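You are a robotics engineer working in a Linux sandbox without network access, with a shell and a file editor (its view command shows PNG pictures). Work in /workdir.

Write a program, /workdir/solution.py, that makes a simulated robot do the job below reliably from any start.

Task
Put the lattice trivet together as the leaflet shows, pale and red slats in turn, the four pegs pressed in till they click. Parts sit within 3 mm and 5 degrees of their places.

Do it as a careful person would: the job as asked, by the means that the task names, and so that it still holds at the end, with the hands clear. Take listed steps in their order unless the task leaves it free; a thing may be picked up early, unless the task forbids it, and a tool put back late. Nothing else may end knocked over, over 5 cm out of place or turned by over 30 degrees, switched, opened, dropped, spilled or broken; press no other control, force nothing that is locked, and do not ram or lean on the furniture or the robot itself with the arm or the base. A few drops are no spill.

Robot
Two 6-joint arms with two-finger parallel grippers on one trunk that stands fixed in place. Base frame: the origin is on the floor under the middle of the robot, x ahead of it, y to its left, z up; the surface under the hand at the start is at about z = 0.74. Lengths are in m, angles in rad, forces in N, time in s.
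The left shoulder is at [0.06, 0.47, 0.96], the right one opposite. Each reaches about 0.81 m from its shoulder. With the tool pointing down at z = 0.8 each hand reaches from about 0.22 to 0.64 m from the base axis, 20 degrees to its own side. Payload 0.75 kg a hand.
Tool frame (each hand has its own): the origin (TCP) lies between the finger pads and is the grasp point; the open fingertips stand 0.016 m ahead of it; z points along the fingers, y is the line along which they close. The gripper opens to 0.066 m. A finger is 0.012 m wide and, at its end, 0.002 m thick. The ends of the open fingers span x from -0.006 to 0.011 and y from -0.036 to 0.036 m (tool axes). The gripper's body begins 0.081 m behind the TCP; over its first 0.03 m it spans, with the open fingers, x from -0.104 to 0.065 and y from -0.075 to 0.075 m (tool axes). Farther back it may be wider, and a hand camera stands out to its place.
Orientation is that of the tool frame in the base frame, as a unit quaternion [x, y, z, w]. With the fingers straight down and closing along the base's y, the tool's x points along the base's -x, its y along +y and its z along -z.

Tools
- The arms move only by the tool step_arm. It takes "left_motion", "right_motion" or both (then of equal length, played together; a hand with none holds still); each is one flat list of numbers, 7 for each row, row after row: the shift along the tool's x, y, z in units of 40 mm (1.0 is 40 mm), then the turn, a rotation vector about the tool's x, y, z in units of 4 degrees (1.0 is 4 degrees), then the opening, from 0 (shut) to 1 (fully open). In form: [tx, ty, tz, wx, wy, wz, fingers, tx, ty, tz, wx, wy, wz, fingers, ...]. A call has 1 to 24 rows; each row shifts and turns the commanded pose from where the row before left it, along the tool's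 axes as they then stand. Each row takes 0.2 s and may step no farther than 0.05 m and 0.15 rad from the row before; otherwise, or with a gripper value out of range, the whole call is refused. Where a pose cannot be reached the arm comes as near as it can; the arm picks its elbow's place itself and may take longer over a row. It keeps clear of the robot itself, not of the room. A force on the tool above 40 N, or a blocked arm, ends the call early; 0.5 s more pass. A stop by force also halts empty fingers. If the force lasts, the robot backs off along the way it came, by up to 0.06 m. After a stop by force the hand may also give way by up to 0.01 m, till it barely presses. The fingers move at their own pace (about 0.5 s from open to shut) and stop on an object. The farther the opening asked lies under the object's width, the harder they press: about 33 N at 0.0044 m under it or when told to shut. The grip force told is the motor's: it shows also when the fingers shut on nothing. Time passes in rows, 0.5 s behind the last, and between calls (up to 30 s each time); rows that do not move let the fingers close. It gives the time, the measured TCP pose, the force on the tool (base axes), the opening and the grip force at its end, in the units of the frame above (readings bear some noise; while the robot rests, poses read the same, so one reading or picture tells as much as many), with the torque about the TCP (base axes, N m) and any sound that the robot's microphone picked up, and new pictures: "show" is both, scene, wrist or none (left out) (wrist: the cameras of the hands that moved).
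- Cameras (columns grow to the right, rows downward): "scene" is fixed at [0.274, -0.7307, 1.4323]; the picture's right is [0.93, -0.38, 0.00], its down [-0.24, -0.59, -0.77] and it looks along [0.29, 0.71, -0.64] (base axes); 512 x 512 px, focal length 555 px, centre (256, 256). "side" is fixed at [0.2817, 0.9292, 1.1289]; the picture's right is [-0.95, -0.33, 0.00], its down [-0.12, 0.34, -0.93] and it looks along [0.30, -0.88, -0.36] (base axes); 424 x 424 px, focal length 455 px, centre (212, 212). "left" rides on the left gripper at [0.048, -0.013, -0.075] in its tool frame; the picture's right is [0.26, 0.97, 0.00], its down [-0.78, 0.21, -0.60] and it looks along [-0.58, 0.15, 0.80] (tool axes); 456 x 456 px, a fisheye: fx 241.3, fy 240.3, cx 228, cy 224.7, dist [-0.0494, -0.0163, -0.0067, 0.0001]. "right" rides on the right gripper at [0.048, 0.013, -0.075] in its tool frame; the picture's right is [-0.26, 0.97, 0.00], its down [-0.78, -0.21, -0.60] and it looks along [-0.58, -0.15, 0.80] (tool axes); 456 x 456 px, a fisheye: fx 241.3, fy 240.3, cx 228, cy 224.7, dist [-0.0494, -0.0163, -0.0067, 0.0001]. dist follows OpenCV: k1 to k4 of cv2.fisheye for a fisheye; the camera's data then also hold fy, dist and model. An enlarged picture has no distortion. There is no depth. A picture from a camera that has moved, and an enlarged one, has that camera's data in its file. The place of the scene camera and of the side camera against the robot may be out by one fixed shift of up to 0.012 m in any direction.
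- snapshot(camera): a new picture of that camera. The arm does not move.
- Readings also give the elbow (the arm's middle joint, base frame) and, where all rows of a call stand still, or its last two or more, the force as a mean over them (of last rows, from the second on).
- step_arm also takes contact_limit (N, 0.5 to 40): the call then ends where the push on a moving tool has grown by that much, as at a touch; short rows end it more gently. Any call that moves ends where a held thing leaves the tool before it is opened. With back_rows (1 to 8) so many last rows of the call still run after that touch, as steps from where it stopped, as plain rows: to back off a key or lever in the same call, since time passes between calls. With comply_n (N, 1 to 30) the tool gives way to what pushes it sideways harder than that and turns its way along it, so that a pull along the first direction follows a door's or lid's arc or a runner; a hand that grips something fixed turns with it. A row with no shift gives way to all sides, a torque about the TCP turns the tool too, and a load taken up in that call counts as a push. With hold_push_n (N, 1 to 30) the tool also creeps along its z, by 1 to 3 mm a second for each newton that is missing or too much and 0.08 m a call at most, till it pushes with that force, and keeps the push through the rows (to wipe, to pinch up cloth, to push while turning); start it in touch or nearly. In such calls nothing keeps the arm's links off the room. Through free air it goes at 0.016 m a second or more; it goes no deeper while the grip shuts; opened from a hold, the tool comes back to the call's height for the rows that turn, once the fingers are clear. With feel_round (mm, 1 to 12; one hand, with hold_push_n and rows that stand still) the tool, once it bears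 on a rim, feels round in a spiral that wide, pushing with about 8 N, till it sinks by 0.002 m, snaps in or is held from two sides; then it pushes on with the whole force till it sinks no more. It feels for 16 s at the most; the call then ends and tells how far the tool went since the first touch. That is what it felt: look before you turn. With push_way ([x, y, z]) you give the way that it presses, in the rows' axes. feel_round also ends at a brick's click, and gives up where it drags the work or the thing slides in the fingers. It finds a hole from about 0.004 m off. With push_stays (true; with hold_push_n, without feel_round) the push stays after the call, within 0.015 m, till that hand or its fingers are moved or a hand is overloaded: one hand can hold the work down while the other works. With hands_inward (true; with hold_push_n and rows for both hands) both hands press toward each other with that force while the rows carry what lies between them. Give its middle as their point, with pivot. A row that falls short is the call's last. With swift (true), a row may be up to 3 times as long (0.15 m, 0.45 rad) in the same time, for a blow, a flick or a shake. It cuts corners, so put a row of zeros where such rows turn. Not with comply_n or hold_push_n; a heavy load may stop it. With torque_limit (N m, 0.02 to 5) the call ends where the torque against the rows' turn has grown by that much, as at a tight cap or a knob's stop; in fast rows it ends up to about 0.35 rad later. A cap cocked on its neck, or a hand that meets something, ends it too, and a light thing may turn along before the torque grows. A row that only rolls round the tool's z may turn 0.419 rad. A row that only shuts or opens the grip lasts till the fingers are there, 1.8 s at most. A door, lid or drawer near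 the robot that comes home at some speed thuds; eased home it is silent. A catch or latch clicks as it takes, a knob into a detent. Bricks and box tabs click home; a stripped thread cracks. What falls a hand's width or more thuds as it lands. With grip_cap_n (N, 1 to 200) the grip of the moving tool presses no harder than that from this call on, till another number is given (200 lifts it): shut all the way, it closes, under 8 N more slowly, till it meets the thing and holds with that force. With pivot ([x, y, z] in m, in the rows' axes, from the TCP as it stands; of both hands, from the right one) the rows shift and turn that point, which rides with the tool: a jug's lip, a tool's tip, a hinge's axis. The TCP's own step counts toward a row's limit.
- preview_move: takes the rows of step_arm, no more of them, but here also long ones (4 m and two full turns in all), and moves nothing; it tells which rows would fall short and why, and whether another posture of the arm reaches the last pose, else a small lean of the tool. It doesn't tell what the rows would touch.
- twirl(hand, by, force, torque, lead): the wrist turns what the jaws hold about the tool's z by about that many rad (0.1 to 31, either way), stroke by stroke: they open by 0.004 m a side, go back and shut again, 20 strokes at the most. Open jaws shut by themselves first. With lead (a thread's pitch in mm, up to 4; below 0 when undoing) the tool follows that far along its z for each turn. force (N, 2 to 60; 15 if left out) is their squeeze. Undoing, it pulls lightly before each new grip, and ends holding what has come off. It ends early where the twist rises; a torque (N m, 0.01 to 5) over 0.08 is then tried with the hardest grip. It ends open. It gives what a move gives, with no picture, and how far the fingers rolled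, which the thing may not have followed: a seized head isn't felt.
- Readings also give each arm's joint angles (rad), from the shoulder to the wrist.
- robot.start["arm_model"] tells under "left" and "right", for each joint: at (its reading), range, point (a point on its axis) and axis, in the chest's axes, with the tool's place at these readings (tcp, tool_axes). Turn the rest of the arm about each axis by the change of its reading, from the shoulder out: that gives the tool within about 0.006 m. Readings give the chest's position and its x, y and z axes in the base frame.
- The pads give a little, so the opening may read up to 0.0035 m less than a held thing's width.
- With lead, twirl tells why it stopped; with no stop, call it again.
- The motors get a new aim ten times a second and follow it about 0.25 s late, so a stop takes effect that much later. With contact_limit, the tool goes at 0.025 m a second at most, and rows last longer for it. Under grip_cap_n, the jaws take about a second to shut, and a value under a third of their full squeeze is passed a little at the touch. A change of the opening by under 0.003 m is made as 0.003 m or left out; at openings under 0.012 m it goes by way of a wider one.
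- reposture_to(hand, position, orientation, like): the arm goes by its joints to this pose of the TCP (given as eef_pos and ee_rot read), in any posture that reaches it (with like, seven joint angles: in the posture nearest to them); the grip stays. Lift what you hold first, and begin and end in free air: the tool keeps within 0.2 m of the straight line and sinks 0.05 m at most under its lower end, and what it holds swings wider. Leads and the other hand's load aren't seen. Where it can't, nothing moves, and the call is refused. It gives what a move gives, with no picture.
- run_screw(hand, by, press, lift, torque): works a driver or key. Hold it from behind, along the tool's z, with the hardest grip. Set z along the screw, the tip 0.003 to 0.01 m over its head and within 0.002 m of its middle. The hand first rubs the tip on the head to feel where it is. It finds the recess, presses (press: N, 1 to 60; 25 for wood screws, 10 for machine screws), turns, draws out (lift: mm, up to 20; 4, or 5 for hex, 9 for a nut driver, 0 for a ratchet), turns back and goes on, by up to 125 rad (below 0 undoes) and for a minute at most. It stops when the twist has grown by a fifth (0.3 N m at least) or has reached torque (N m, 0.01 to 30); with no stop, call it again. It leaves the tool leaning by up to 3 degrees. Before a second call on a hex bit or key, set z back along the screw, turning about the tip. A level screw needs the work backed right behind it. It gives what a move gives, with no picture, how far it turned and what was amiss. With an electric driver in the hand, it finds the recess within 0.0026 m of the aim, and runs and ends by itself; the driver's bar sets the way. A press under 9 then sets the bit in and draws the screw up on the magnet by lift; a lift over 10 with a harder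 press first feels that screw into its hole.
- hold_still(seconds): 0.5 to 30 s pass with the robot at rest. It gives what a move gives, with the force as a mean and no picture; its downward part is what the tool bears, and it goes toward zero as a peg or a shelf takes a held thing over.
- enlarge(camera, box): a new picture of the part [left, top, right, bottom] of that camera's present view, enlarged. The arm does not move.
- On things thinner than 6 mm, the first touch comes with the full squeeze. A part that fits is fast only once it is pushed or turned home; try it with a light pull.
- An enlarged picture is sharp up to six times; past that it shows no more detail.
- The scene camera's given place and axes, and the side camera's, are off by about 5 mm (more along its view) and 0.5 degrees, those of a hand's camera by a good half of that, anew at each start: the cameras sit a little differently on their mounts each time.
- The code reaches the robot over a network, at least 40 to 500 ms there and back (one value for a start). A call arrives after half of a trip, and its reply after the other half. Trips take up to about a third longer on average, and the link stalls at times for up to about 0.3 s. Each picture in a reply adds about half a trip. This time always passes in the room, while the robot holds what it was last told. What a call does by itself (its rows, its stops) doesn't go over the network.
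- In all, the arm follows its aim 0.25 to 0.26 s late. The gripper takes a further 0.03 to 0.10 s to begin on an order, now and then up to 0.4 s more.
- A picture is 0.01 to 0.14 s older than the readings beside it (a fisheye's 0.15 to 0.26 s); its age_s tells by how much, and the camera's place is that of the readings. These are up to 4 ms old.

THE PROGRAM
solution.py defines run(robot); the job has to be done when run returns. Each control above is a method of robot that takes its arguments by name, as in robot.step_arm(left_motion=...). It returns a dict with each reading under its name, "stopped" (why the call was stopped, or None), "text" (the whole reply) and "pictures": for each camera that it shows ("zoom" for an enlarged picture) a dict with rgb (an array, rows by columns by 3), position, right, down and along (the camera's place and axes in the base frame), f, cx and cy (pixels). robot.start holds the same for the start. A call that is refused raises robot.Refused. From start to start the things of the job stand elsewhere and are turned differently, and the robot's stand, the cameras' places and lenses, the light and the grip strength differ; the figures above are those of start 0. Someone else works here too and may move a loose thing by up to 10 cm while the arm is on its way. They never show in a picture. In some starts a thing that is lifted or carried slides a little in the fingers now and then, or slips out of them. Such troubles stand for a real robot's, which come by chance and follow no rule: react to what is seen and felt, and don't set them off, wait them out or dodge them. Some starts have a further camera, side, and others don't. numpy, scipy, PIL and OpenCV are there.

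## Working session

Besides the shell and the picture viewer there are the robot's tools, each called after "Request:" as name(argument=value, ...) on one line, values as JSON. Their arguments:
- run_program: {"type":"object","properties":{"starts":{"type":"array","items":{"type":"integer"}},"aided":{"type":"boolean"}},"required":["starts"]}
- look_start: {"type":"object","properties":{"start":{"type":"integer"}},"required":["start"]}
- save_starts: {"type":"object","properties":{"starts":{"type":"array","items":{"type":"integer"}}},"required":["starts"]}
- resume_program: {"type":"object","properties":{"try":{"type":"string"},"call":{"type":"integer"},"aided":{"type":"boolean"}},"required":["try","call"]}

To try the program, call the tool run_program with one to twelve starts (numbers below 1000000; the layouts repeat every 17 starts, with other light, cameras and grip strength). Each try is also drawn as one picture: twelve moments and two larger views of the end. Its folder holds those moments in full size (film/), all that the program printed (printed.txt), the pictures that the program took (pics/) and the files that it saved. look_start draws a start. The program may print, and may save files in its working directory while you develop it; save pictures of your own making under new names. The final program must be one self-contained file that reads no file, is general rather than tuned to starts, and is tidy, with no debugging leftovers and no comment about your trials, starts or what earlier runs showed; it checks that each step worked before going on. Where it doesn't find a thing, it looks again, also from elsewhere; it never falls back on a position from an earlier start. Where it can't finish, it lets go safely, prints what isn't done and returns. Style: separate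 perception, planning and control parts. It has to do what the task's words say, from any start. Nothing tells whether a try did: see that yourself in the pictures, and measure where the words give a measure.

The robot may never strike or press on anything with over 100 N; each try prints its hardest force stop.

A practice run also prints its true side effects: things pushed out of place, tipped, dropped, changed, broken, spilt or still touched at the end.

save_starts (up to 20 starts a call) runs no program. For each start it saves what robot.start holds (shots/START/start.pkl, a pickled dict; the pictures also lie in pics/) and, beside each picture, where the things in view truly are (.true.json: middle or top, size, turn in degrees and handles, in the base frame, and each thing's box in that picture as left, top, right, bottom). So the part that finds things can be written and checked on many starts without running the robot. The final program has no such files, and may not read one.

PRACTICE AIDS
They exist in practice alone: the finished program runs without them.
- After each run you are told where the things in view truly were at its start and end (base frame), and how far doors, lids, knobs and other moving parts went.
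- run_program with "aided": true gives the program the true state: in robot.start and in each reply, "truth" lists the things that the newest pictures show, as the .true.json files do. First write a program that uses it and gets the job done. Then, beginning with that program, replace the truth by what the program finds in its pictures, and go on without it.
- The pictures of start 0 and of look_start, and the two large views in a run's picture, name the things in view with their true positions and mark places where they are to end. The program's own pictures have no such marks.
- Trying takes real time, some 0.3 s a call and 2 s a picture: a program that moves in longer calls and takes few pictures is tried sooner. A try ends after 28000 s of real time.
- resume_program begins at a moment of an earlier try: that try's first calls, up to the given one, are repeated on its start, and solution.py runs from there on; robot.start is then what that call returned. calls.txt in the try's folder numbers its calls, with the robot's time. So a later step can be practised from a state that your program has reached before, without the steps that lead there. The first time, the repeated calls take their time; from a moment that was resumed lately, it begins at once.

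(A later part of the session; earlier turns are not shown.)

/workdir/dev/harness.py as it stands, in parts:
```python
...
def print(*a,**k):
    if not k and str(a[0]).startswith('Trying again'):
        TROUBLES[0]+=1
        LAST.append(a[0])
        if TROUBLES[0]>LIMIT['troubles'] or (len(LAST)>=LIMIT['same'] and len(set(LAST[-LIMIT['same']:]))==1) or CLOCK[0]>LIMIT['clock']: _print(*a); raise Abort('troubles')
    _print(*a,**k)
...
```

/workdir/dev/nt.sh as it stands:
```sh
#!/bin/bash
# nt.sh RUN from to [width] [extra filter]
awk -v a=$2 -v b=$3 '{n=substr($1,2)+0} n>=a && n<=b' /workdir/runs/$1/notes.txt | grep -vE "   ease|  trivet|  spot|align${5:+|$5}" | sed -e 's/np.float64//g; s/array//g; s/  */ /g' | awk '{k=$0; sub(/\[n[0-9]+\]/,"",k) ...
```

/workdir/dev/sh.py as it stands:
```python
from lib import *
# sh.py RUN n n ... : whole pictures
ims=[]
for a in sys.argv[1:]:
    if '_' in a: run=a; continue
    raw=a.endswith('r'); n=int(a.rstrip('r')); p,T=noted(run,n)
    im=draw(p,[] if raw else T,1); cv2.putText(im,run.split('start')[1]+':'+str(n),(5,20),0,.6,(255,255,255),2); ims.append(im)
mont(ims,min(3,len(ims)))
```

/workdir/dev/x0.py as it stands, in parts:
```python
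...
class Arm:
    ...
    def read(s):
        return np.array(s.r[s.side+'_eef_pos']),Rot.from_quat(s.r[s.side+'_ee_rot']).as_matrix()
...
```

```bash
cd /workdir; grep -n "fit peg\|TROUBLE\|checkpoint \[1\|seat 8\|seat 9" runs/045_start38/notes.txt | cut -c1-170 | head -70
```

```text
100:#221  TROUBLE the runner is not where it was 
325:#488 [n105] seat 8 0.709 0.695 [55.4 -5.  -0.1 -0.1  0.6 -0.6]
326:#488 [n106] seat 8 0.709 0.695 [55.4 -5.  -0.1 -0.1  0.6 -0.6]
342:#509  == checkpoint [10, 11, 12, 13] clock 1174 cpu 134
345:#515 [n112] seat 9 0.704 0.689 [13.5 -2.5  2.3 -0.   1.  -0.6]
346:#515 [n113] seat 9 0.704 0.689 [13.5 -2.5  2.3 -0.   1.  -0.6]
347:#515  == checkpoint [10, 11, 12, 13] clock 1183 cpu 135
358:#532  fit peg 11 0.120 left 61.333
374:#552  == checkpoint [10, 11, 12, 13] clock 1259 cpu 140
389:#571  == checkpoint [10, 12, 13] clock 1297 cpu 142
392:#577 [n125] seat 8 0.575 0.787 [  2.9   1.8 -61.2   0.    4.9  -1.1]
393:#577 [n126] seat 8 0.575 0.787 [  2.9   1.8 -61.2   0.    4.9  -1.1]
396:#583 [n127] seat 8 0.573 0.786 [ 27.5  -0.5 -60.2  -0.1   4.9  -0.4]
397:#583 [n128] seat 8 0.573 0.786 [ 27.5  -0.5 -60.2  -0.1   4.9  -0.4]
398:#583  == checkpoint [10, 12, 13] clock 1320 cpu 147
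414:#606  fit peg 10 0.141 left 59.411
452:#655  == checkpoint [10, 12, 13] clock 1479 cpu 157
487:#696  TROUBLE the peg does not click in 
503:#708  == checkpoint [10, 12, 13] clock 1577 cpu 171
506:#714 [n149] seat 8 0.619 0.751 [  16.3    0.1 -105.6    0.9    6.3   -1.2]
507:#714 [n150] seat 8 0.619 0.751 [  16.3    0.1 -105.6    0.9    6.3   -1.2]
510:#720 [n151] seat 8 0.276 0.781 [-15.8 -26.3  -7.8  -0.3   3.7  -0.7]
511:#720 [n152] seat 8 0.276 0.781 [-15.8 -26.3  -7.8  -0.3   3.7  -0.7]
512:#720  == checkpoint [10, 12, 13] clock 1604 cpu 175
526:#738  fit peg 12 0.094 right 6.860
549:#766  == checkpoint [10, 12, 13] clock 1701 cpu 183
582:#805  TROUBLE the peg does not click in 
597:#818  == checkpoint [10, 12, 13] clock 1797 cpu 196
600:#825 [n169] seat 9 0.758 0.876 [ 20.    5.  -36.6   3.6  -2.2   0.7]
601:#825 [n170] seat 9 0.758 0.876 [ 20.    5.  -36.6   3.6  -2.2   0.7]
602:#825  == checkpoint [10, 12, 13] clock 1815 cpu 198
616:#842  fit peg 13 0.038 right 5.314
637:#867  == checkpoint [10, 12, 13] clock 1907 cpu 204
664:#900  == checkpoint [10, 12] clock 1969 cpu 206
667:#906 [n183] seat 9 0.706 0.604 [17.1  3.8 -7.3 -0.5  0.6 -0.1]
668:#906 [n184] seat 9 0.706 0.604 [17.1  3.8 -7.3 -0.5  0.6 -0.1]
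669:#906  == checkpoint [10, 12] clock 1976 cpu 208
701:#959  fit peg 10 0.043 left 48.846
738:#997  == checkpoint [10, 12] clock 2163 cpu 229
770:#1035  == checkpoint [12] clock 2230 cpu 231
773:#1042 [n211] seat 8 0.488 0.766 [  -3.8    4.5 -111.    -0.7    7.5   -1.4]
774:#1042 [n212] seat 8 0.488 0.766 [  -3.8    4.5 -111.    -0.7    7.5   -1.4]
777:#1048 [n213] seat 8 0.477 0.760 [   9.3   14.6 -113.8    0.3    7.5   -0.9]
778:#1048 [n214] seat 8 0.477 0.760 [   9.3   14.6 -113.8    0.3    7.5   -0.9]
779:#1048  == checkpoint [12] clock 2252 cpu 235
788:#1061  TROUBLE the peg does not lie in its place 
803:#1073  == checkpoint [10, 12] clock 2310 cpu 248
818:#1090  fit peg 12 0.036 left 39.181
852:#1126  == checkpoint [10, 12] clock 2426 cpu 258
864:#1141  == checkpoint [10] clock 2455 cpu 259
867:#1147 [n238] seat 9 0.627 0.547 [11.9 -4.  -7.4  0.2  0.2 -0.2]
868:#1147 [n239] seat 9 0.627 0.547 [11.9 -4.  -7.4  0.2  0.2 -0.2]
869:#1147  == checkpoint [10] clock 2462 cpu 260
887:#1205  fit peg 10 0.045 left 36.390
943:#1275  fit peg 10 0.034 left 34.291
946:#1284 [n269] seat 8 0.205 0.869 [ 3.4 -5.4 -9.   2.5 -0.4  2.3]
947:#1284 [n270] seat 8 0.205 0.869 [ 3.4 -5.4 -9.   2.5 -0.4  2.3]
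950:#1292 [n271] seat 8 0.265 0.668 [  8.9  -0.5 -93.5  -7.9   4.6  -1.2]
951:#1292 [n272] seat 8 0.265 0.668 [  8.9  -0.5 -93.5  -7.9   4.6  -1.2]
956:#1304  TROUBLE the frame has been moved 
962:#1318  == checkpoint [10] clock 2846 cpu 308
965:#1324 [n279] seat 8 0.318 0.765 [-10.1  10.6   5.6  -0.7   1.5  -0.9]
966:#1324 [n280] seat 8 0.318 0.765 [-10.1  10.6   5.6  -0.7   1.5  -0.9]
969:#1330 [n281] seat 8 0.272 0.752 [ -5.1 -16.2  14.4  -0.6   0.9  -2.7]
970:#1330 [n282] seat 8 0.272 0.752 [ -5.1 -16.2  14.4  -0.6   0.9  -2.7]
971:#1330  == checkpoint [10] clock 2868 cpu 312
979:#1340  fit peg 10 0.091 left 59.487
991:#1354  fit peg 10 0.089 left 56.435
994:#1362 [n293] seat 8 0.706 0.626 [  -0.2    7.2 -126.4    0.4    9.2   -1.3]
995:#1362 [n294] seat 8 0.706 0.626 [  -0.2    7.2 -126.4    0.4    9.2   -1.3]
```

```bash
cd /workdir; dev/nt.sh 045_start38 525 700 190 "xxxx"; python3 - <<'E'
from PIL import Image, ImageDraw
import glob,os
fs=sorted(glob.glob('/workdir/runs/046_start57/pics/*.png'),key=lambda f:int(os.path.basename(f).split('_')[0]))
fs=[f for f in fs if int(os.path.basename(f).split('_')[0])>=883]
print([os.path.basename(f)[:-4] for f in fs])
E
```

```text
#525 [n116] pick peg 0.656 0.712 0.826 [-8.8 4. 2.2 1. -0.2 -0. ]
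#528 close_on [-4.7 -4.3 0.2 0.6 1. 0. ] None
#529 gap 0.016
#531 [n117] load 0.544 0.612 [ 3. -16.2 -5.2 -1.5 -0.1 -0.1] 0.016
#532 [n118] closely 0.859 0.621 [ 4.6 21.2 -7.8 -1.1 0.3 -1. ]
#532 fit peg 11 0.120 left 61.333
#535 [n119] load 0.928 0.619 [-0.8 4.2 1.5 -0.4 -0. 0.8] 0.016
#536 [n120] closely 0.875 0.621 [ 0.3 0.5 -0.4 -0.1 0. 0.1]
#536 [n121] frame 0.698 0.687 [ 5.8 0.6 -3. -0.2 0.6 -0.2]
#542 hole 0.71830714 [-0.6 -0.8 0. ]
#542 [n122] over left [0.9, 0.9] 0.621 [ 1.4 -0.5 1.5]
#542 hole 0.58976173 [-2. -0.8 0. ]
#542 [n123] over right [0.8, 0.8] 0.375 [-0.5 -1. 0.5]
#542 aim [ 1.1 -0.3 5.7] [-0.4 0.2] [ 1.5 -0.3 0.9]
#544 bar [-1.4 0.7 -6.4] [-5.9 3. 2.4]
#547 probe [0.7 0. 6.4] [0. 0. 0.] [ 1.9 -1.1 7.1]
#549 probe [0.3 0.2 4.3] [0. 0. 0.] [ 7.1 -4.1 -3.5]
#552 == checkpoint [10, 11, 12, 13] clock 1259 cpu 140
#557 [n124] frame 0.657 0.658 [-1.3 0.8 2.9 0.5 -0.8 0.5]
#557 press left 0.086
#560 reply ['stopped in row 9 (left hand): touch']
#560 touch [ 1.3 -2.4 10.7] [-2.2 0.9 0.3]
#561 push 6 [5. 0.2 3.2] [-0.4 1.6 9.5] [ 1.2 -1.1 9.7]
#562 push 9 [5. 0.3 1.2] [-0.5 1.6 9.2] [ 1.7 -2. 13.1]
#563 push 12 [ 3. 0.3 -0.7] [-0.2 0.9 8. ] [ 2.3 -1.6 15.4]
#564 push 15 [ 1. 2.3 -0.8] [0.4 0.4 7.6] [ 1.4 -0.8 15.7]
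#565 push 18 [1. 2.3 1.2] [0.2 0.3 7.5] [ 1.2 -1. 19. ]
#566 push 21 [ 3. -1.7 1.2] [-0.4 0.4 4.1] [ 4.5 -4.3 15.6]
#567 push 24 [ 0.9 -3.7 -2.8] [-0.5 0.3 1.6] [ 3.6 -2.3 18.8]
#568 reply ['heard: snap']
#568 push 27 [-1. -1.6 -4.8] [-0.2 -0.2 0.4] [ 5.5 -4.6 23. ]
#571 == checkpoint [10, 12, 13] clock 1297 cpu 142
#577 [n125] seat 8 0.575 0.787 [ 2.9 1.8 -61.2 0. 4.9 -1.1]
#583 [n127] seat 8 0.573 0.786 [ 27.5 -0.5 -60.2 -0.1 4.9 -0.4]
#583 == checkpoint [10, 12, 13] clock 1320 cpu 147
#590 [n129] search [363.9 409.1 760. ] 0.045 []
#596 [n131] search [544.3 451.4 760. ] 0.045 [('peg', ([545., 450., 751.]), 78, 0.77, 0.76)]
#596 PICK peg left [544.8 450.3 751.1] 0.275 0.018 0.018 18.678 [ 2.5 -0. 9. ]
#599 [n133] pick peg 0.849 0.793 0.826 [ 7.7 -4.8 -1.5 1.3 -0.4 -0.2]
#602 close_on [-2.4 -2.2 -1.1 -0.4 -0.9 -0.5] None
#603 gap 0.016
#605 [n134] load 0.916 0.608 [-4.3 3.7 7.4 0. 0.3 0.1] 0.016
#606 [n135] closely 0.799 0.594 [-8.5 -7.1 14.7 0.1 0.2 -0.2]
#606 fit peg 10 0.141 left 59.411
#610 [n136] load 0.887 0.611 [ 1.8 38.6 -3.1 -0.3 -0.1 0.8] 0.016
#611 [n137] closely 0.799 0.608 [ 1.7 8. -2.8 0.4 -0.1 -0.8]
#611 [n138] frame 0.680 0.454 [ 0.9 -2.4 -1. -0. -0.5 -0.2]
#616 hole 0.47718439 [-4. 7.6 0. ]
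#616 [n139] over left [0.82, 0.83] 0.610 [-1. 1.1 -0.3]
#616 hole 0.59733224 [-5.4 9. 0. ]
#616 [n140] over right [0.8, 0.81] 0.465 [-0.9 0. 0.3]
#616 aim [ 3. -7.8 6. ] [-0.2 -1.4] [ 2.6 -7. -0.7]
#622 hole 0.42571223 [-3.8 7.6 0. ]
#622 [n141] over left [0.82, 0.76] 0.615 [-0.2 0. 0. ]
#622 hole 0.5929511 [-4.4 8. 0. ]
#622 [n142] over right [0.65, 0.69] 0.498 [-1.4 -0.7 -0.3]
#622 aim [-0.6 -1.5 6.5] [ 0.1 -0.9] [ 3. -8.5 -0.4]
#625 bar [-0.9 1.5 -5.8] [-3.2 3.3 3. ]
#628 probe [ 1. -0.9 4.8] [ 0. -0. -0.] [ 1.3 1.8 10.1]
#629 probe [ 0.7 -0.6 4.9] [ 0. -0. -0.] [ 2.9 -2.6 -0.8]
#633 probe [ 2. -3.3 4.8] [ 1.2 -2.5 -0. ] [ 3.4 -1.7 11. ]
#634 probe [ 1.7 -3.2 4.9] [ 1.2 -2.5 -0. ] [ 3.9 -2.9 -0.5]
#638 probe [0. 3.1 4.8] [-1.2 2.5 0. ] [ 1.5 -1.1 10.7]
#640 probe [-0.8 2.2 4.6] [-1.2 2.5 0. ] [ 4.5 -2.5 -2.4]
#644 probe [ 1.7 -1.4 4.4] [ 0.6 -1.3 -0. ] [ 2.2 -3.9 11.9]
#646 probe [ 1.6 -1.2 4.2] [ 0.6 -1.3 -0. ] [ 5. -3.4 -0.2]
#650 probe [-0.7 2.5 4.1] [-0.6 1.3 0. ] [ 0.7 -0.4 9.8]
#652 probe [-0.9 1.3 3.7] [-0.6 1.3 0. ] [ 4.5 -3.4 -1.9]
#655 == checkpoint [10, 12, 13] clock 1479 cpu 157
#659 [n143] frame 0.512 0.339 [-0.6 -1.8 0.1 0.1 -0.3 -0.3]
#659 press left 0.109
#662 reply ['stopped in row 6 (left hand): touch']
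#662 touch [-0. -2. 14.6] [ 0.6 -2.4 0.2]
#663 push 6 [-0.3 -4.7 0.4] [-0.7 -0. 14.8] [ 0.8 -4. 11.5]
#664 push 9 [-0.4 -4.8 0.4] [-0.4 0.2 14.8] [ 0.8 -6.7 15.6]
#665 push 12 [ 0.2 -2.8 2.9] [-0.1 0.5 14.6] [ 2.9 -5.7 19. ]
#666 push 15 [ 3. -1.2 -7.9] [ 0.2 0.8 14.7] [ 0.2 -2.5 18.1]
#667 push 18 [ 4.9 -1.7 -3.5] [-0.4 0.8 14.7] [ 0.9 -4.3 19.7]
#668 push 21 [ 3.6 0.8 -3.5] [-0.3 0.3 14.6] [ 1.8 -6.9 22.7]
#669 push 24 [-1.1 -0.3 4.8] [-0.8 -0.3 14.5] [ 2. -6.7 23.2]
#670 push 27 [-4.4 2.7 4.8] [-0.7 -1.2 14.1] [ 0. -5.6 24.7]
#671 push 30 [-3.1 0.2 2.9] [-0.9 -0.4 14.3] [-0.2 -3.1 28.2]
#672 push 33 [-1.7 -2.2 2.9] [-1.1 -0.3 14.4] [ 1.7 -8.7 31.1]
#673 push 36 [-3. 0.2 2.9] [-1. -0.5 14.2] [ 0.9 -9.3 32.9]
#674 push 39 [-2.3 2.3 -3.5] [-0.6 -0.3 14.2] [ 1.1 -11.4 35.1]
#679 [n144] frame 0.524 0.336 [-0.3 -2.4 -2.1 -0. 0. 0.1]
#679 press left 0.136
#682 reply ['stopped in row 5 (left hand): touch']
#682 touch [ 1. -1.4 14.7] [ 0.1 -2.5 2.2]
#683 push 6 [-5. 0.1 0.7] [-0.6 -1.1 14.4] [ 0.4 -3.7 12.3]
#684 push 9 [-5. 0.1 0.7] [-1.2 -0.9 14.3] [ 1.3 -4.3 15.1]
#685 push 12 [-1.8 3.5 0.6] [-0.6 -0.6 14.2] [ 0.2 -7.5 15.8]
#686 push 15 [0.2 3.1 0.6] [-1. -0.5 14.2] [ 1.9 -9.6 18.9]
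#687 push 18 [ 1. -1.4 2.5] [-1.8 0.1 14.2] [-0.1 -4.8 20.5]
#688 push 21 [ 1. -1.4 2.5] [-1.8 0.3 14.1] [-1.1 -7.1 22.4]
#689 push 24 [ 1. -1.4 -1.9] [-0.8 0.3 13.8] [ 0.4 -8.8 25.9]
#690 push 27 [ 0.8 -1.5 0.6] [-0.1 1. 14.1] [-1.1 -3.5 25.3]
#691 push 30 [ 0.8 -1.5 0.6] [-0. 1. 14.] [-0.3 -6.7 28.9]
#692 push 33 [ 0.2 -3.5 -1.8] [ 0.1 1. 14.1] [-1.8 -2.2 27.5]
#693 push 36 [ 0.2 -3.5 -1.8] [ 0.1 1. 14. ] [-0.4 -5. 29.9]
#694 push 39 [-1.1 -1. -1.8] [ 0.1 0.4 13.8] [-0.3 -7.2 32.6]
#696 TROUBLE the peg does not click in 
['887_left', '888_zoom', '891_left', '892_zoom', '896_right', '905_right', '906_zoom', '910_right', '911_zoom', '914_zoom', '916_zoom', '930_right', '944_right', '947_right', '951_left', '954_left', '958_left', '964_left', '965_zoom', '969_left', '970_zoom', '974_right', '983_right', '984_zoom', '987_right', '988_zoom', '991_left', '1001_left', '1002_zoom', '1005_left', '1006_zoom', '1010_right', '1019_right', '1020_zoom', '1023_right', '1024_zoom', '1027_zoom', '1029_zoom', '1054_right', '1074_right', '1096_right', '1099_right', '1102_right', '1105_right', '1108_right', '1111_right', '1114_right', '1120_right', '1121_zoom', '1124_right', '1125_zoom', '1128_zoom', '1131_zoom', '1136_zoom', '1137_zoom', '1188_right', '1189_zoom', '1193_left', '1196_left', '1199_left', '1202_left', '1207_right', '1208_zoom', '1211_zoom', '1214_zoom', '1219_zoom', '1220_zoom', '1224_right', '1225_zoom', '1228_zoom', '1229_zoom', '1234_zoom', '1235_zoom', '1283_right', '1293_right', '1296_right', '1299_right', '1302_right', '1305_right', '1309_right', '1313_right', '1317_right', '1321_right', '1324_right', '1327_right', '1333_right', '1334_zoom', '1337_right', '1338_zoom', '1345_zoom', '1347_zoom', '1350_zoom', '1351_zoom', '1356_zoom', '1357_zoom', '1362_zoom', '1363_zoom',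 '1390_right', '1410_right', '1413_right', '1416_right', '1420_right', '1423_right', '1426_right']
```

```bash
cd /workdir; python3 - <<'E'
from PIL import Image, ImageDraw
names=['944_right','947_right','1010_right','1023_right','1027_zoom','1054_right','1099_right','1124_right','1136_zoom','1193_left','1234_zoom','1283_right','1293_right','1296_right','1337_right','1362_zoom','1390_right','1410_right','1413_right','1423_right']
W=Image.new('RGB',(5*300,4*300))
for k,n in enumerate(names):
    im=Image.open(f'runs/046_start57/pics/{n}.png').convert('RGB').resize((300,300)); ImageDraw.Draw(im).text((5,5),n,fill=(255,255,255)); W.paste(im,(k%5*300,k//5*300))
W.save('pics/m.png')
E
```

```text
(no output)
```

View /workdir/pics/m.png

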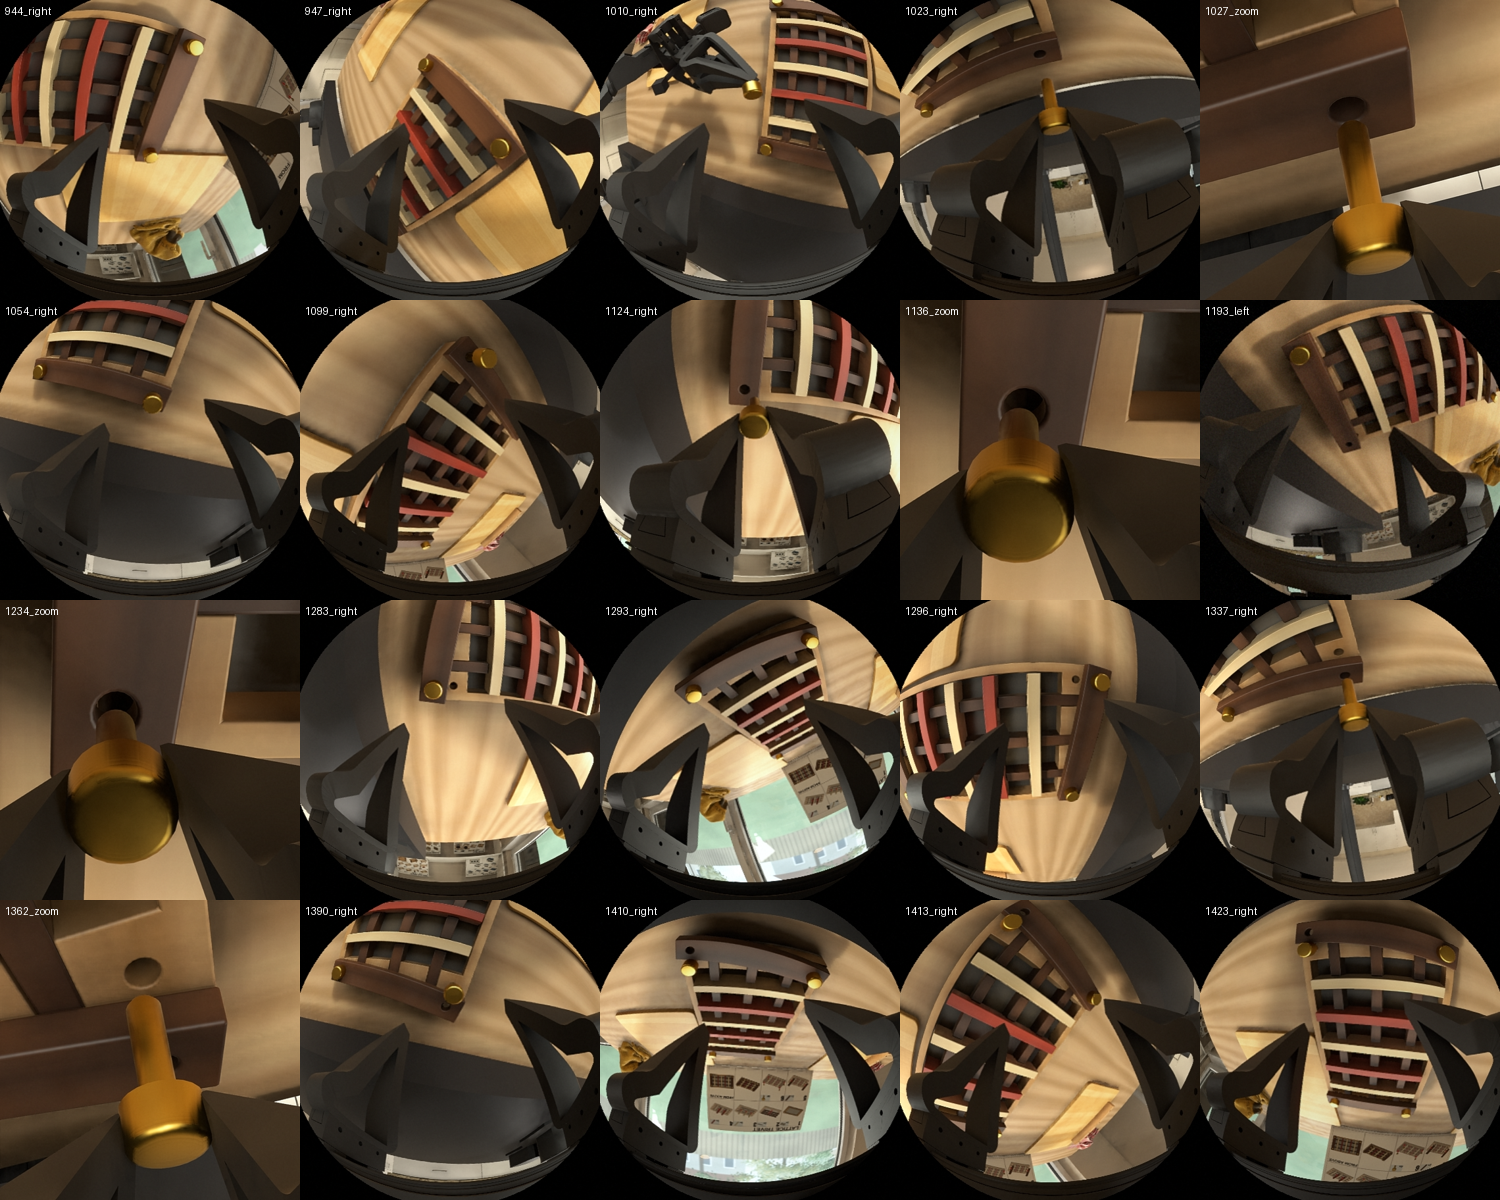

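```bash
cd /workdir; grep -n "TROUBLE" runs/045_start44/notes.txt runs/045_start35/notes.txt runs/045_start43/notes.txt | cut -c1-150; n=$(grep "fit peg 12" runs/045_start44/notes.txt | head -1 | cut -d' ' -f1 | tr -d '#'); dev/nt.sh 045_start44 $((n-8)) $((n+230)) 170 "push|hole "
```

```text
runs/045_start44/notes.txt:562:#789  TROUBLE the peg does not click in 
runs/045_start44/notes.txt:578:#807  TROUBLE the end bar does not lie in its place 
runs/045_start44/notes.txt:593:#877  TROUBLE no end bar is in sight 
runs/045_start44/notes.txt:603:#929  TROUBLE no end bar is in sight 
runs/045_start44/notes.txt:614:#981  TROUBLE no end bar is in sight 
runs/045_start44/notes.txt:631:#1087  TROUBLE no end bar is in sight 
runs/045_start44/notes.txt:637:#1125  TROUBLE no end bar is in sight 
runs/045_start43/notes.txt:239:#447  TROUBLE the runner does not go into its place 
runs/045_start43/notes.txt:525:#800  TROUBLE no way to hand the peg over 
runs/045_start43/notes.txt:541:#823  TROUBLE no way to hand the peg over 
runs/045_start43/notes.txt:700:#1041  TROUBLE the peg does not click in 
runs/045_start43/notes.txt:871:#1236  TROUBLE the fingers missed their hold 
runs/045_start43/notes.txt:879:#1242  TROUBLE the peg can't be gripped where it lies 
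runs/045_start43/notes.txt:886:#1249  TROUBLE the peg can't be gripped where it lies 
runs/045_start43/notes.txt:900:#1295  TROUBLE the peg can't be gripped where it lies 
runs/045_start43/notes.txt:907:#1303  TROUBLE the peg can't be gripped where it lies 
runs/045_start43/notes.txt:914:#1311  TROUBLE the peg can't be gripped where it lies 
#699 close_on [-3.1 -7.1 -3.3 -1.1 1.4 -0.3] None
#700 gap 0.016
#706 [n163] load 0.883 0.560 [11.7 1.5 -6.7 1.9 -0.1 0.6] 0.016
#707 [n164] closely 0.849 0.552 [ 19.4 2. -11. 1.8 0.3 0.6]
#707 fit peg 12 0.021 right 30.030
#710 [n165] load 0.938 0.562 [-1.7 -2.7 1. 0.1 -0.1 0.4] 0.016
#711 [n166] closely 0.883 0.552 [-2.9 3.2 1.5 -0.2 -0.1 0.4]
#711 [n167] frame 0.614 0.404 [ 2.2 6.7 3.5 0.3 -0.2 0.1]
#717 [n168] over right [0.89, 0.9] 0.552 [-0.5 -0.4 -0.1]
#717 [n169] over left [0.91, 0.91] 0.376 [-1.4 -0.4 -0.3]
#717 aim [4.3 2.6 9.8] [0.4 1. ] [3.8 2.2 3.8]
#721 [n170] over right [0.91, 0.91] 0.552 [-0.1 0.1 0. ]
#721 [n171] over left [0.88, 0.87] 0.349 [-1.5 -1.1 0.3]
#721 aim [1. 2.7 1.9] [0.3 1.2] [ 4.9 4.9 -0.3]
#724 [n172] over right [0.91, 0.91] 0.552 [-0. 0.2 -0.1]
#724 [n173] over left [0.9, 0.91] 0.347 [-1.5 -0.5 0.2]
#724 aim [-0.8 -1.7 11. ] [0.3 1. ] [4.1 2.7 4.6]
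#726 bar [ 1. 0.4 -4.3] [-2.9 -2.6 2.1]
#729 probe [-0.3 0.3 9.3] [0. 0. 0.] [1.8 1.7 9. ]
#731 probe [-1.2 -1.2 9.1] [0. 0. 0.] [ 7.7 5.1 -0.1]
#735 probe [ 3.1 -0.2 8.6] [2.8 0. 0. ] [ 2.2 1.4 10. ]
#737 probe [ 1.1 -1.7 8.4] [2.8 0. 0. ] [ 5.5 4.2 -1.6]
#741 probe [-2.8 0.6 7.6] [-1.4 2.4 0. ] [ 0. -1.1 11.5]
#743 probe [-2.6 1.8 7.5] [-1.4 2.4 0. ] [ 6.3 5.6 -0.4]
#747 probe [-2.3 -4.5 6.5] [-1.4 -2.4 0. ] [ 2. -0.6 9.2]
#750 == checkpoint [12, 13] clock 1778 cpu 202
#754 [n174] frame 0.591 0.402 [ 5.9 8.6 1.8 -1.2 0.8 -1.6]
#754 press right 4.926
#757 reply ['stopped in row 5 (right hand): touch']
#757 touch [ 2. 2.7 17.3] [1.8 2.1 2.2]
#774 [n175] frame 0.589 0.391 [ 3.8 5.5 0.4 -0.9 -0.9 -0.6]
#774 press right 4.944
#777 reply ['stopped in row 4 (right hand): touch']
#777 touch [ 0.3 0.5 19.3] [3.1 1.6 2.1]
#789 TROUBLE the peg does not click in 
#795 [n176] search [ 486.5 -114. 760. ] 0.050 [('peg', ([ 480., -122., 797.]), 2, 0.74, 0.85)]
#795 boards [(0.8253566646840682)]
#795 drags 0.286 0 False
#795 == checkpoint [12, 13] clock 1868 cpu 207
#801 [n178] seat 9 0.390 0.683 [ 18.8 -70. 14. -0.1 0.7 -5.3]
#807 [n180] seat 9 0.395 0.727 [ 26.6 -76.1 17.9 -0.1 0.9 -5. ]
#807 TROUBLE the end bar does not lie in its place 
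#814 [n182] search [503.3 -47.9 760. ] 0.050 []
#814 boards []
#821 [n184] search [503.3 -47.9 760. ] 0.140 []
#821 drags 0.432 0 False
#821 == checkpoint [9] clock 1939 cpu 225
#861 [n197] survey
#861 [n198] locate (([377.8, -15.8, 763. ]), (-15.338616829143366), (0.6835263916303905))
#861 found [('peg', 528, 372, 759, 79, 0.73), ('peg', 480, -121, 796, 2, 0.62)]
#869 [n199] search [512.2 -7.8 760. ] 0.045 []
#877 [n201] search [362.5 333.8 760. ] 0.045 []
#877 TROUBLE no end bar is in sight 
#877 drags 0.469 0 False
#877 == checkpoint [9] clock 2077 cpu 251
#914 [n214] survey
#914 [n215] locate (([379.4, -15.2, 764.4]), (-14.874673488569119), (0.7378719599126785))
#914 found [('peg', 528, 372, 759, 79, 0.73), ('peg', 480, -121, 796, 2, 0.62)]
#921 [n216] search [236.6 53.6 760. ] 0.045 []
#929 [n218] search [487.3 -12. 760. ] 0.045 []
#929 TROUBLE no end bar is in sight 
#929 drags 0.466 0 False
#929 == checkpoint [9] clock 2197 cpu 279
```

```bash
cd /workdir; n=$(grep "fit peg 13" runs/045_start35/notes.txt | head -1 | cut -d' ' -f1 | tr -d '#'); dev/nt.sh 045_start35 $((n-1)) $((n+75)) 170 "hole "; grep -h "snap" -A1 runs/04[45]_start*/notes.txt | grep push | awk '{print $4}' | sort -n | uniq -c
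```

```text
#673 [n139] load 0.775 0.631 [-3.4 -1.3 5.8 -0.8 0.1 1.4] 0.017
#674 [n140] closely 0.838 0.627 [-8.2 -1.3 13.9 -0.3 0.3 0.1]
#674 fit peg 13 0.183 left 60.163
#677 [n141] load 0.804 0.605 [-1.9 21.7 3.3 -0.2 -0.2 0.2] 0.017
#678 [n142] closely 0.807 0.627 [-1.2 -4.7 2. 0.6 -0.3 -1.3]
#678 [n143] frame 0.619 0.198 [ -5.2 1. -12.5 2. -0.4 -0.6]
#683 [n144] over left [0.89, 0.88] 0.627 [-0.4 1. -0.5]
#683 [n145] over right [0.81, 0.81] 0.519 [-0.6 0.6 -1.1]
#683 aim [ 2.5 -4.6 4.3] [-0.1 0.1] [ 1.3 -3.6 -2.4]
#688 [n146] over left [0.87, 0.86] 0.621 [-0.1 -0.1 0. ]
#688 [n147] over right [0.85, 0.85] 0.514 [-0.5 0.5 -0.5]
#688 aim [-0.1 0.3 8. ] [-0.2 0.4] [ 1.4 -3.4 -1.7]
#693 bar [ 0.5 0. -5. ] [-3.5 2.8 1.8]
#696 probe [-0.3 0. 6.3] [0. 0. 0.] [ 3.2 -2.5 5.8]
#698 probe [-1.3 2.2 1.7] [0. 0. 0.] [ 9.1 -7.4 -4.8]
#701 == checkpoint [10, 12, 13] clock 1626 cpu 190
#706 [n148] frame 0.693 0.469 [-2.8 1.9 7.8 -2.8 -0.7 -0.1]
#706 press right 19.833
#709 reply ['stopped in row 8 (right hand): touch']
#709 touch [ 1.3 0.7 12.9] [-2.8 -3.8 1.6]
#710 push 6 [ 2.2 -8.7 -0.3] [-1.4 -2.4 10.5] [ 0.6 -1.1 10.2]
#711 push 9 [-0.2 -5.3 -1.6] [-0.6 -1.5 10.4] [ 4.8 4.5 15.4]
#712 push 12 [ 1. -6.8 -1.6] [-0.7 -1.6 10.3] [-4.4 -4.6 15. ]
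#713 push 15 [ 7.9 -6.5 2.2] [-0.1 -1. 10.2] [-2.3 -3.7 19. ]
#714 push 18 [ 6.6 -5. 2.2] [-0.6 -1.7 6.7] [ 4.7 3.2 19.7]
#715 push 21 [-0.3 -2.5 0.4] [-0.5 -1.5 4.7] [ 2.3 -1.1 22.2]
#716 push 24 [-0.3 -2.9 1.6] [-0.4 -1.3 4.2] [ 0.3 -1.3 25.1]
#717 push 27 [ 0.1 -2.5 -1.2] [-0.4 -1.4 4.1] [ 1.2 -1.2 27.7]
#718 push 30 [-0.3 -2.9 1.6] [-0.4 -1.4 4.1] [-5.3 -7.9 27.9]
#719 push 33 [ 1.3 -4.1 -1.2] [-0.4 -1.3 4. ] [-7.6 -9.1 29.2]
#720 push 36 [ 0.5 -4.4 3.2] [-0.4 -1.3 3.8] [-0.5 -3.6 35. ]
#722 == checkpoint [10, 12] clock 1674 cpu 191
#728 [n149] seat 9 0.634 0.592 [46.6 -8.2 -1.5 -1.4 0.3 -2. ]
#728 == checkpoint [10, 12] clock 1684 cpu 193
#735 [n151] seat 13 0.773 0.474 [ 5.6 3.8 0.2 -0.2 -0.5 2.5]
#735 == checkpoint [10, 12] clock 1700 cpu 194
#742 [n153] search [713.3 372.3 760. ] 0.045 [('peg', ([713., 373., 761.]), 78, 0.91, 0.83)]
#742 PICK peg left [713.3 372.5 760.7] 0.566 0.018 0.018 35.347 [ 2.5 -0. 9. ]
#746 [n155] pick peg 0.981 0.870 0.769 [-6.8 6.5 1.3 0.2 0.6 0.1]
#749 close_on [-0.7 -0.9 -1.7 -0.3 0.2 -0.7] None
     35 [
      1 [-0.2
      1 [-0.5
      1 [-0.6
      1 [-0.9
      1 [-1.
      1 [-1.3
      1 [-1.6
      1 [-1.7
      1 [-11.4
      1 [-2.8
      1 [-3.4
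      1 [-3.9
      1 [-5.4
      1 [-7.3
      1 [-8.4
      1 [-9.2
      1 [-9.8
      1 [0.4
      2 [1.2
      1 [10.1
      1 [2.7
      1 [2.9
      2 [3.1
      1 [3.3
      1 [3.9
      1 [6.3
      1 [6.6
```

```bash
cd /workdir/dev; python3 sh.py 045_start44 167 168 169 174 175 176 177 178 180 && cp ../pics/m.png ../pics/m1.png; cd ..; python3 - <<'E'
import glob,re
import numpy as np
for f in sorted(glob.glob('runs/04[345]_start*/notes.txt')):
    L=open(f).read().split('\n'); i=0
    for i,l in enumerate(L):
        if ' press ' in l:
            seq=[];snap=None;touch=None
            for m in L[i+1:i+50]:
                if 'checkpoint' in m or ' press ' in m or 'TROUBLE' in m: break
                v=[[float(x) for x in g.split()] for g in re.findall(r'\[([-0-9. e]+)\]',m)]
                if 'heard: snap' in m and snap is None: snap=len(seq)
                if ' push ' in m: seq.append(v[1][2])
            print(f[5:-10],l.split()[0],l.split()[2][0],l.split()[3][:4],'snap',None if snap is None else 6+3*snap,' '.join(f'{s:.0f}' for s in seq))
E
```

```text
043_start7 #890 l 0.15 snap 18 10 10 9 6 2
043_start7 #974 r 0.27 snap 24 12 12 11 11 10 4 2
043_start7 #1080 r 0.14 snap 15 9 9 7 2
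043_start7 #1188 r 19.9 snap 21 11 11 10 10 9 2
044_start17 #645 l 0.10 snap 21 10 10 9 9 6 1
044_start17 #724 l 20.1 snap None 14 14 14 14 14 14 14 14 14 14
044_start17 #742 l 19.9 snap 12 8 7 0
044_start17 #824 r 0.34 snap 18 10 9 7 3 1
044_start20 #590 r 4.83 snap 15 11 11 6 3
044_start20 #672 r 0.19 snap 33 11 11 11 10 10 10 10 10 9 1
044_start20 #740 l 0.22 snap None 15 15 15 15 15 15 15 15 15 15
044_start20 #758 l 0.02 snap None 16 16 16 15 15 15 15 15 15 15 15 15
044_start20 #912 l 0.15 snap None 1 1 1 1 1 1 1
044_start22 #632 l 0.13 snap 33 15 16 16 15 16 15 15 15 9 1
044_start22 #694 l 0.04 snap 15 11 10 8 2
044_start22 #815 r 0.15 snap 15 10 10 7 2
044_start22 #974 r 24.9 snap 15 10 9 6 1
044_start24 #768 r 0.10 snap 21 11 10 10 9 5 2
044_start24 #829 r 0.20 snap 15 9 9 4 1
044_start24 #912 r 0.15 snap None 15 15 15 15 15 15 15 15 15 15
044_start24 #930 r 0.16 snap None 15 15 15 15 15 15 15 15 15 15 15
044_start25 #635 l 0.26 snap 21 7 6 6 6 3 -2
044_start25 #686 l 0.05 snap 27 10 9 8 8 8 8 2 -0
044_start25 #754 r 0.67 snap 18 11 10 10 5 2
044_start25 #828 r 4.88 snap 15 12 11 8 3
044_start28 #759 l 0.03 snap 18 10 9 9 4 1
044_start28 #841 l 0.27 snap 18 10 9 9 4 1
044_start28 #925 r 0.07 snap 15 10 9 7 2
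044_start28 #1026 r 25.1 snap 12 12 10 4
044_start29 #557 l 0.08 snap 21 10 10 9 9 6 2
044_start29 #620 l 0.22 snap 18 10 10 10 6 3
044_start29 #749 r 0.32 snap 21 11 11 10 10 7 3
044_start30 #598 l 0.03 snap 18 9 8 8 4 -0
044_start30 #649 l 0.04 snap 15 10 9 7 2
044_start30 #830 r 19.6 snap 12 10 4 1
044_start31 #638 l 0.22 snap 18 10 10 9 4 1
044_start31 #709 r 0.37 snap None 16 16 16 16 16 16 16 15 15
044_start31 #726 r 0.19 snap 33 15 15 15 15 15 15 15 15 7 1
044_start31 #1126 r 24.9 snap 21 9 9 8 8 2 -0
044_start31 #1247 r 0.24 snap 21 11 10 10 9 4 1
044_start32 #646 l 5.03 snap 18 10 8 8 6 1
044_start32 #777 l 4.69 snap 18 9 8 8 5 0
044_start32 #1016 r 29.9 snap 27 10 9 8 7 7 5 4 2
044_start32 #1321 r 19.6 snap 18 10 10 9 5 2
044_start33 #552 l 25.0 snap 33 10 10 10 9 9 6 5 4 4 2
044_start33 #657 l 0.28 snap 24 10 10 10 9 8 4 1
044_start33 #738 r 4.85 snap 15 10 10 4 1
044_start33 #822 r 0.13 snap 24 10 9 9 8 8 4 -0
045_start35 #641 l 0.10 snap 15 11 11 6 2
045_start35 #706 r 19.8 snap None 10 10 10 10 7 5 4 4 4 4 4
045_start35 #799 r 0.16 snap 15 11 10 10 3
045_start35 #862 l 0.27 snap 18 11 10 8 8 2
045_start38 #557 l 0.08 snap 27 10 9 8 8 8 4 2 0
045_start38 #659 l 0.10 snap None 15 15 15 15 15 15 14 14 14 14 14 14
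045_start38 #679 l 0.13 snap None 14 14 14 14 14 14 14 14 14 14 14 14
045_start38 #770 r 0.29 snap None 18 18 18 18 17 17 17 17 17 17 17
045_start38 #789 r 0.17 snap None 18 18 18 18 18 18 18 18 18 18 18
045_start38 #871 r 5.09 snap None 13 12 11 11 10 10 10 7 6 5 5
045_start38 #890 r 0.14 snap 15 5 5 5 3
045_start38 #1001 l 0.36 snap None 15 15 15 15 15 15 15 15 15
045_start38 #1018 l 0.16 snap None 3 3 3 3 3 2 2 2 2 2 2 2
045_start38 #1130 r 0.31 snap 18 12 11 9 5 3
045_start40 #558 l 0.16 snap 21 10 10 10 9 4 1
045_start40 #636 r 4.84 snap 21 11 11 9 9 6 2
045_start40 #739 l 0.23 snap 15 9 8 6 2
045_start40 #849 l 24.7 snap 15 11 10 6 3
045_start41 #777 l 0.27 snap 27 9 9 8 8 7 7 2 -1
045_start41 #871 r 0.01 snap 18 13 12 11 11 4
045_start41 #953 r 0.30 snap 21 12 12 11 11 10 2
045_start41 #1044 r 25.0 snap 18 10 10 9 5 2
045_start43 #876 l 0.09 snap 24 10 9 9 9 8 8 2
045_start43 #1009 l 0.22 snap None 14 14 14 14 14 14 14 14
045_start43 #1025 l 0.10 snap None 15 15 15 15 15 15 15 15 15 15 15
045_start43 #1128 r 0.13 snap 24 12 11 10 10 9 4 2
045_start43 #1199 l 0.22 snap 30 11 10 10 9 9 9 9 4 1
045_start44 #550 l 0.17 snap 21 11 11 10 9 4 1
045_start44 #646 l 0.13 snap 21 10 10 9 9 5 1
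045_start44 #754 r 4.92 snap None 18 18 18 18 18 18 17 18 18 18 18 18
045_start44 #774 r 4.94 snap None 19 19 19 19 19 19 19 19 19 19
045_start46 #605 l 0.16 snap 36 11 11 11 11 11 11 10 10 9 7 3
045_start46 #669 l 0.19 snap 15 9 9 5 1
045_start46 #752 r 0.15 snap 24 10 10 9 8 7 4 1
045_start46 #846 r 0.10 snap 27 11 11 10 10 9 9 4 1
045_start47 #600 r 0.07 snap 27 11 10 10 9 9 9 5 1
045_start47 #667 l 0.15 snap 18 10 10 9 6 2
045_start47 #788 r 20.1 snap None 14 14 14 14 13 13 13 13 13 13
045_start47 #806 r 20.0 snap None 13 12 12 12 13 12 12 12 12 12
045_start47 #907 r 0.17 snap 18 12 12 11 7 3
045_start47 #1036 r 20.0 snap 15 9 8 3 0
```

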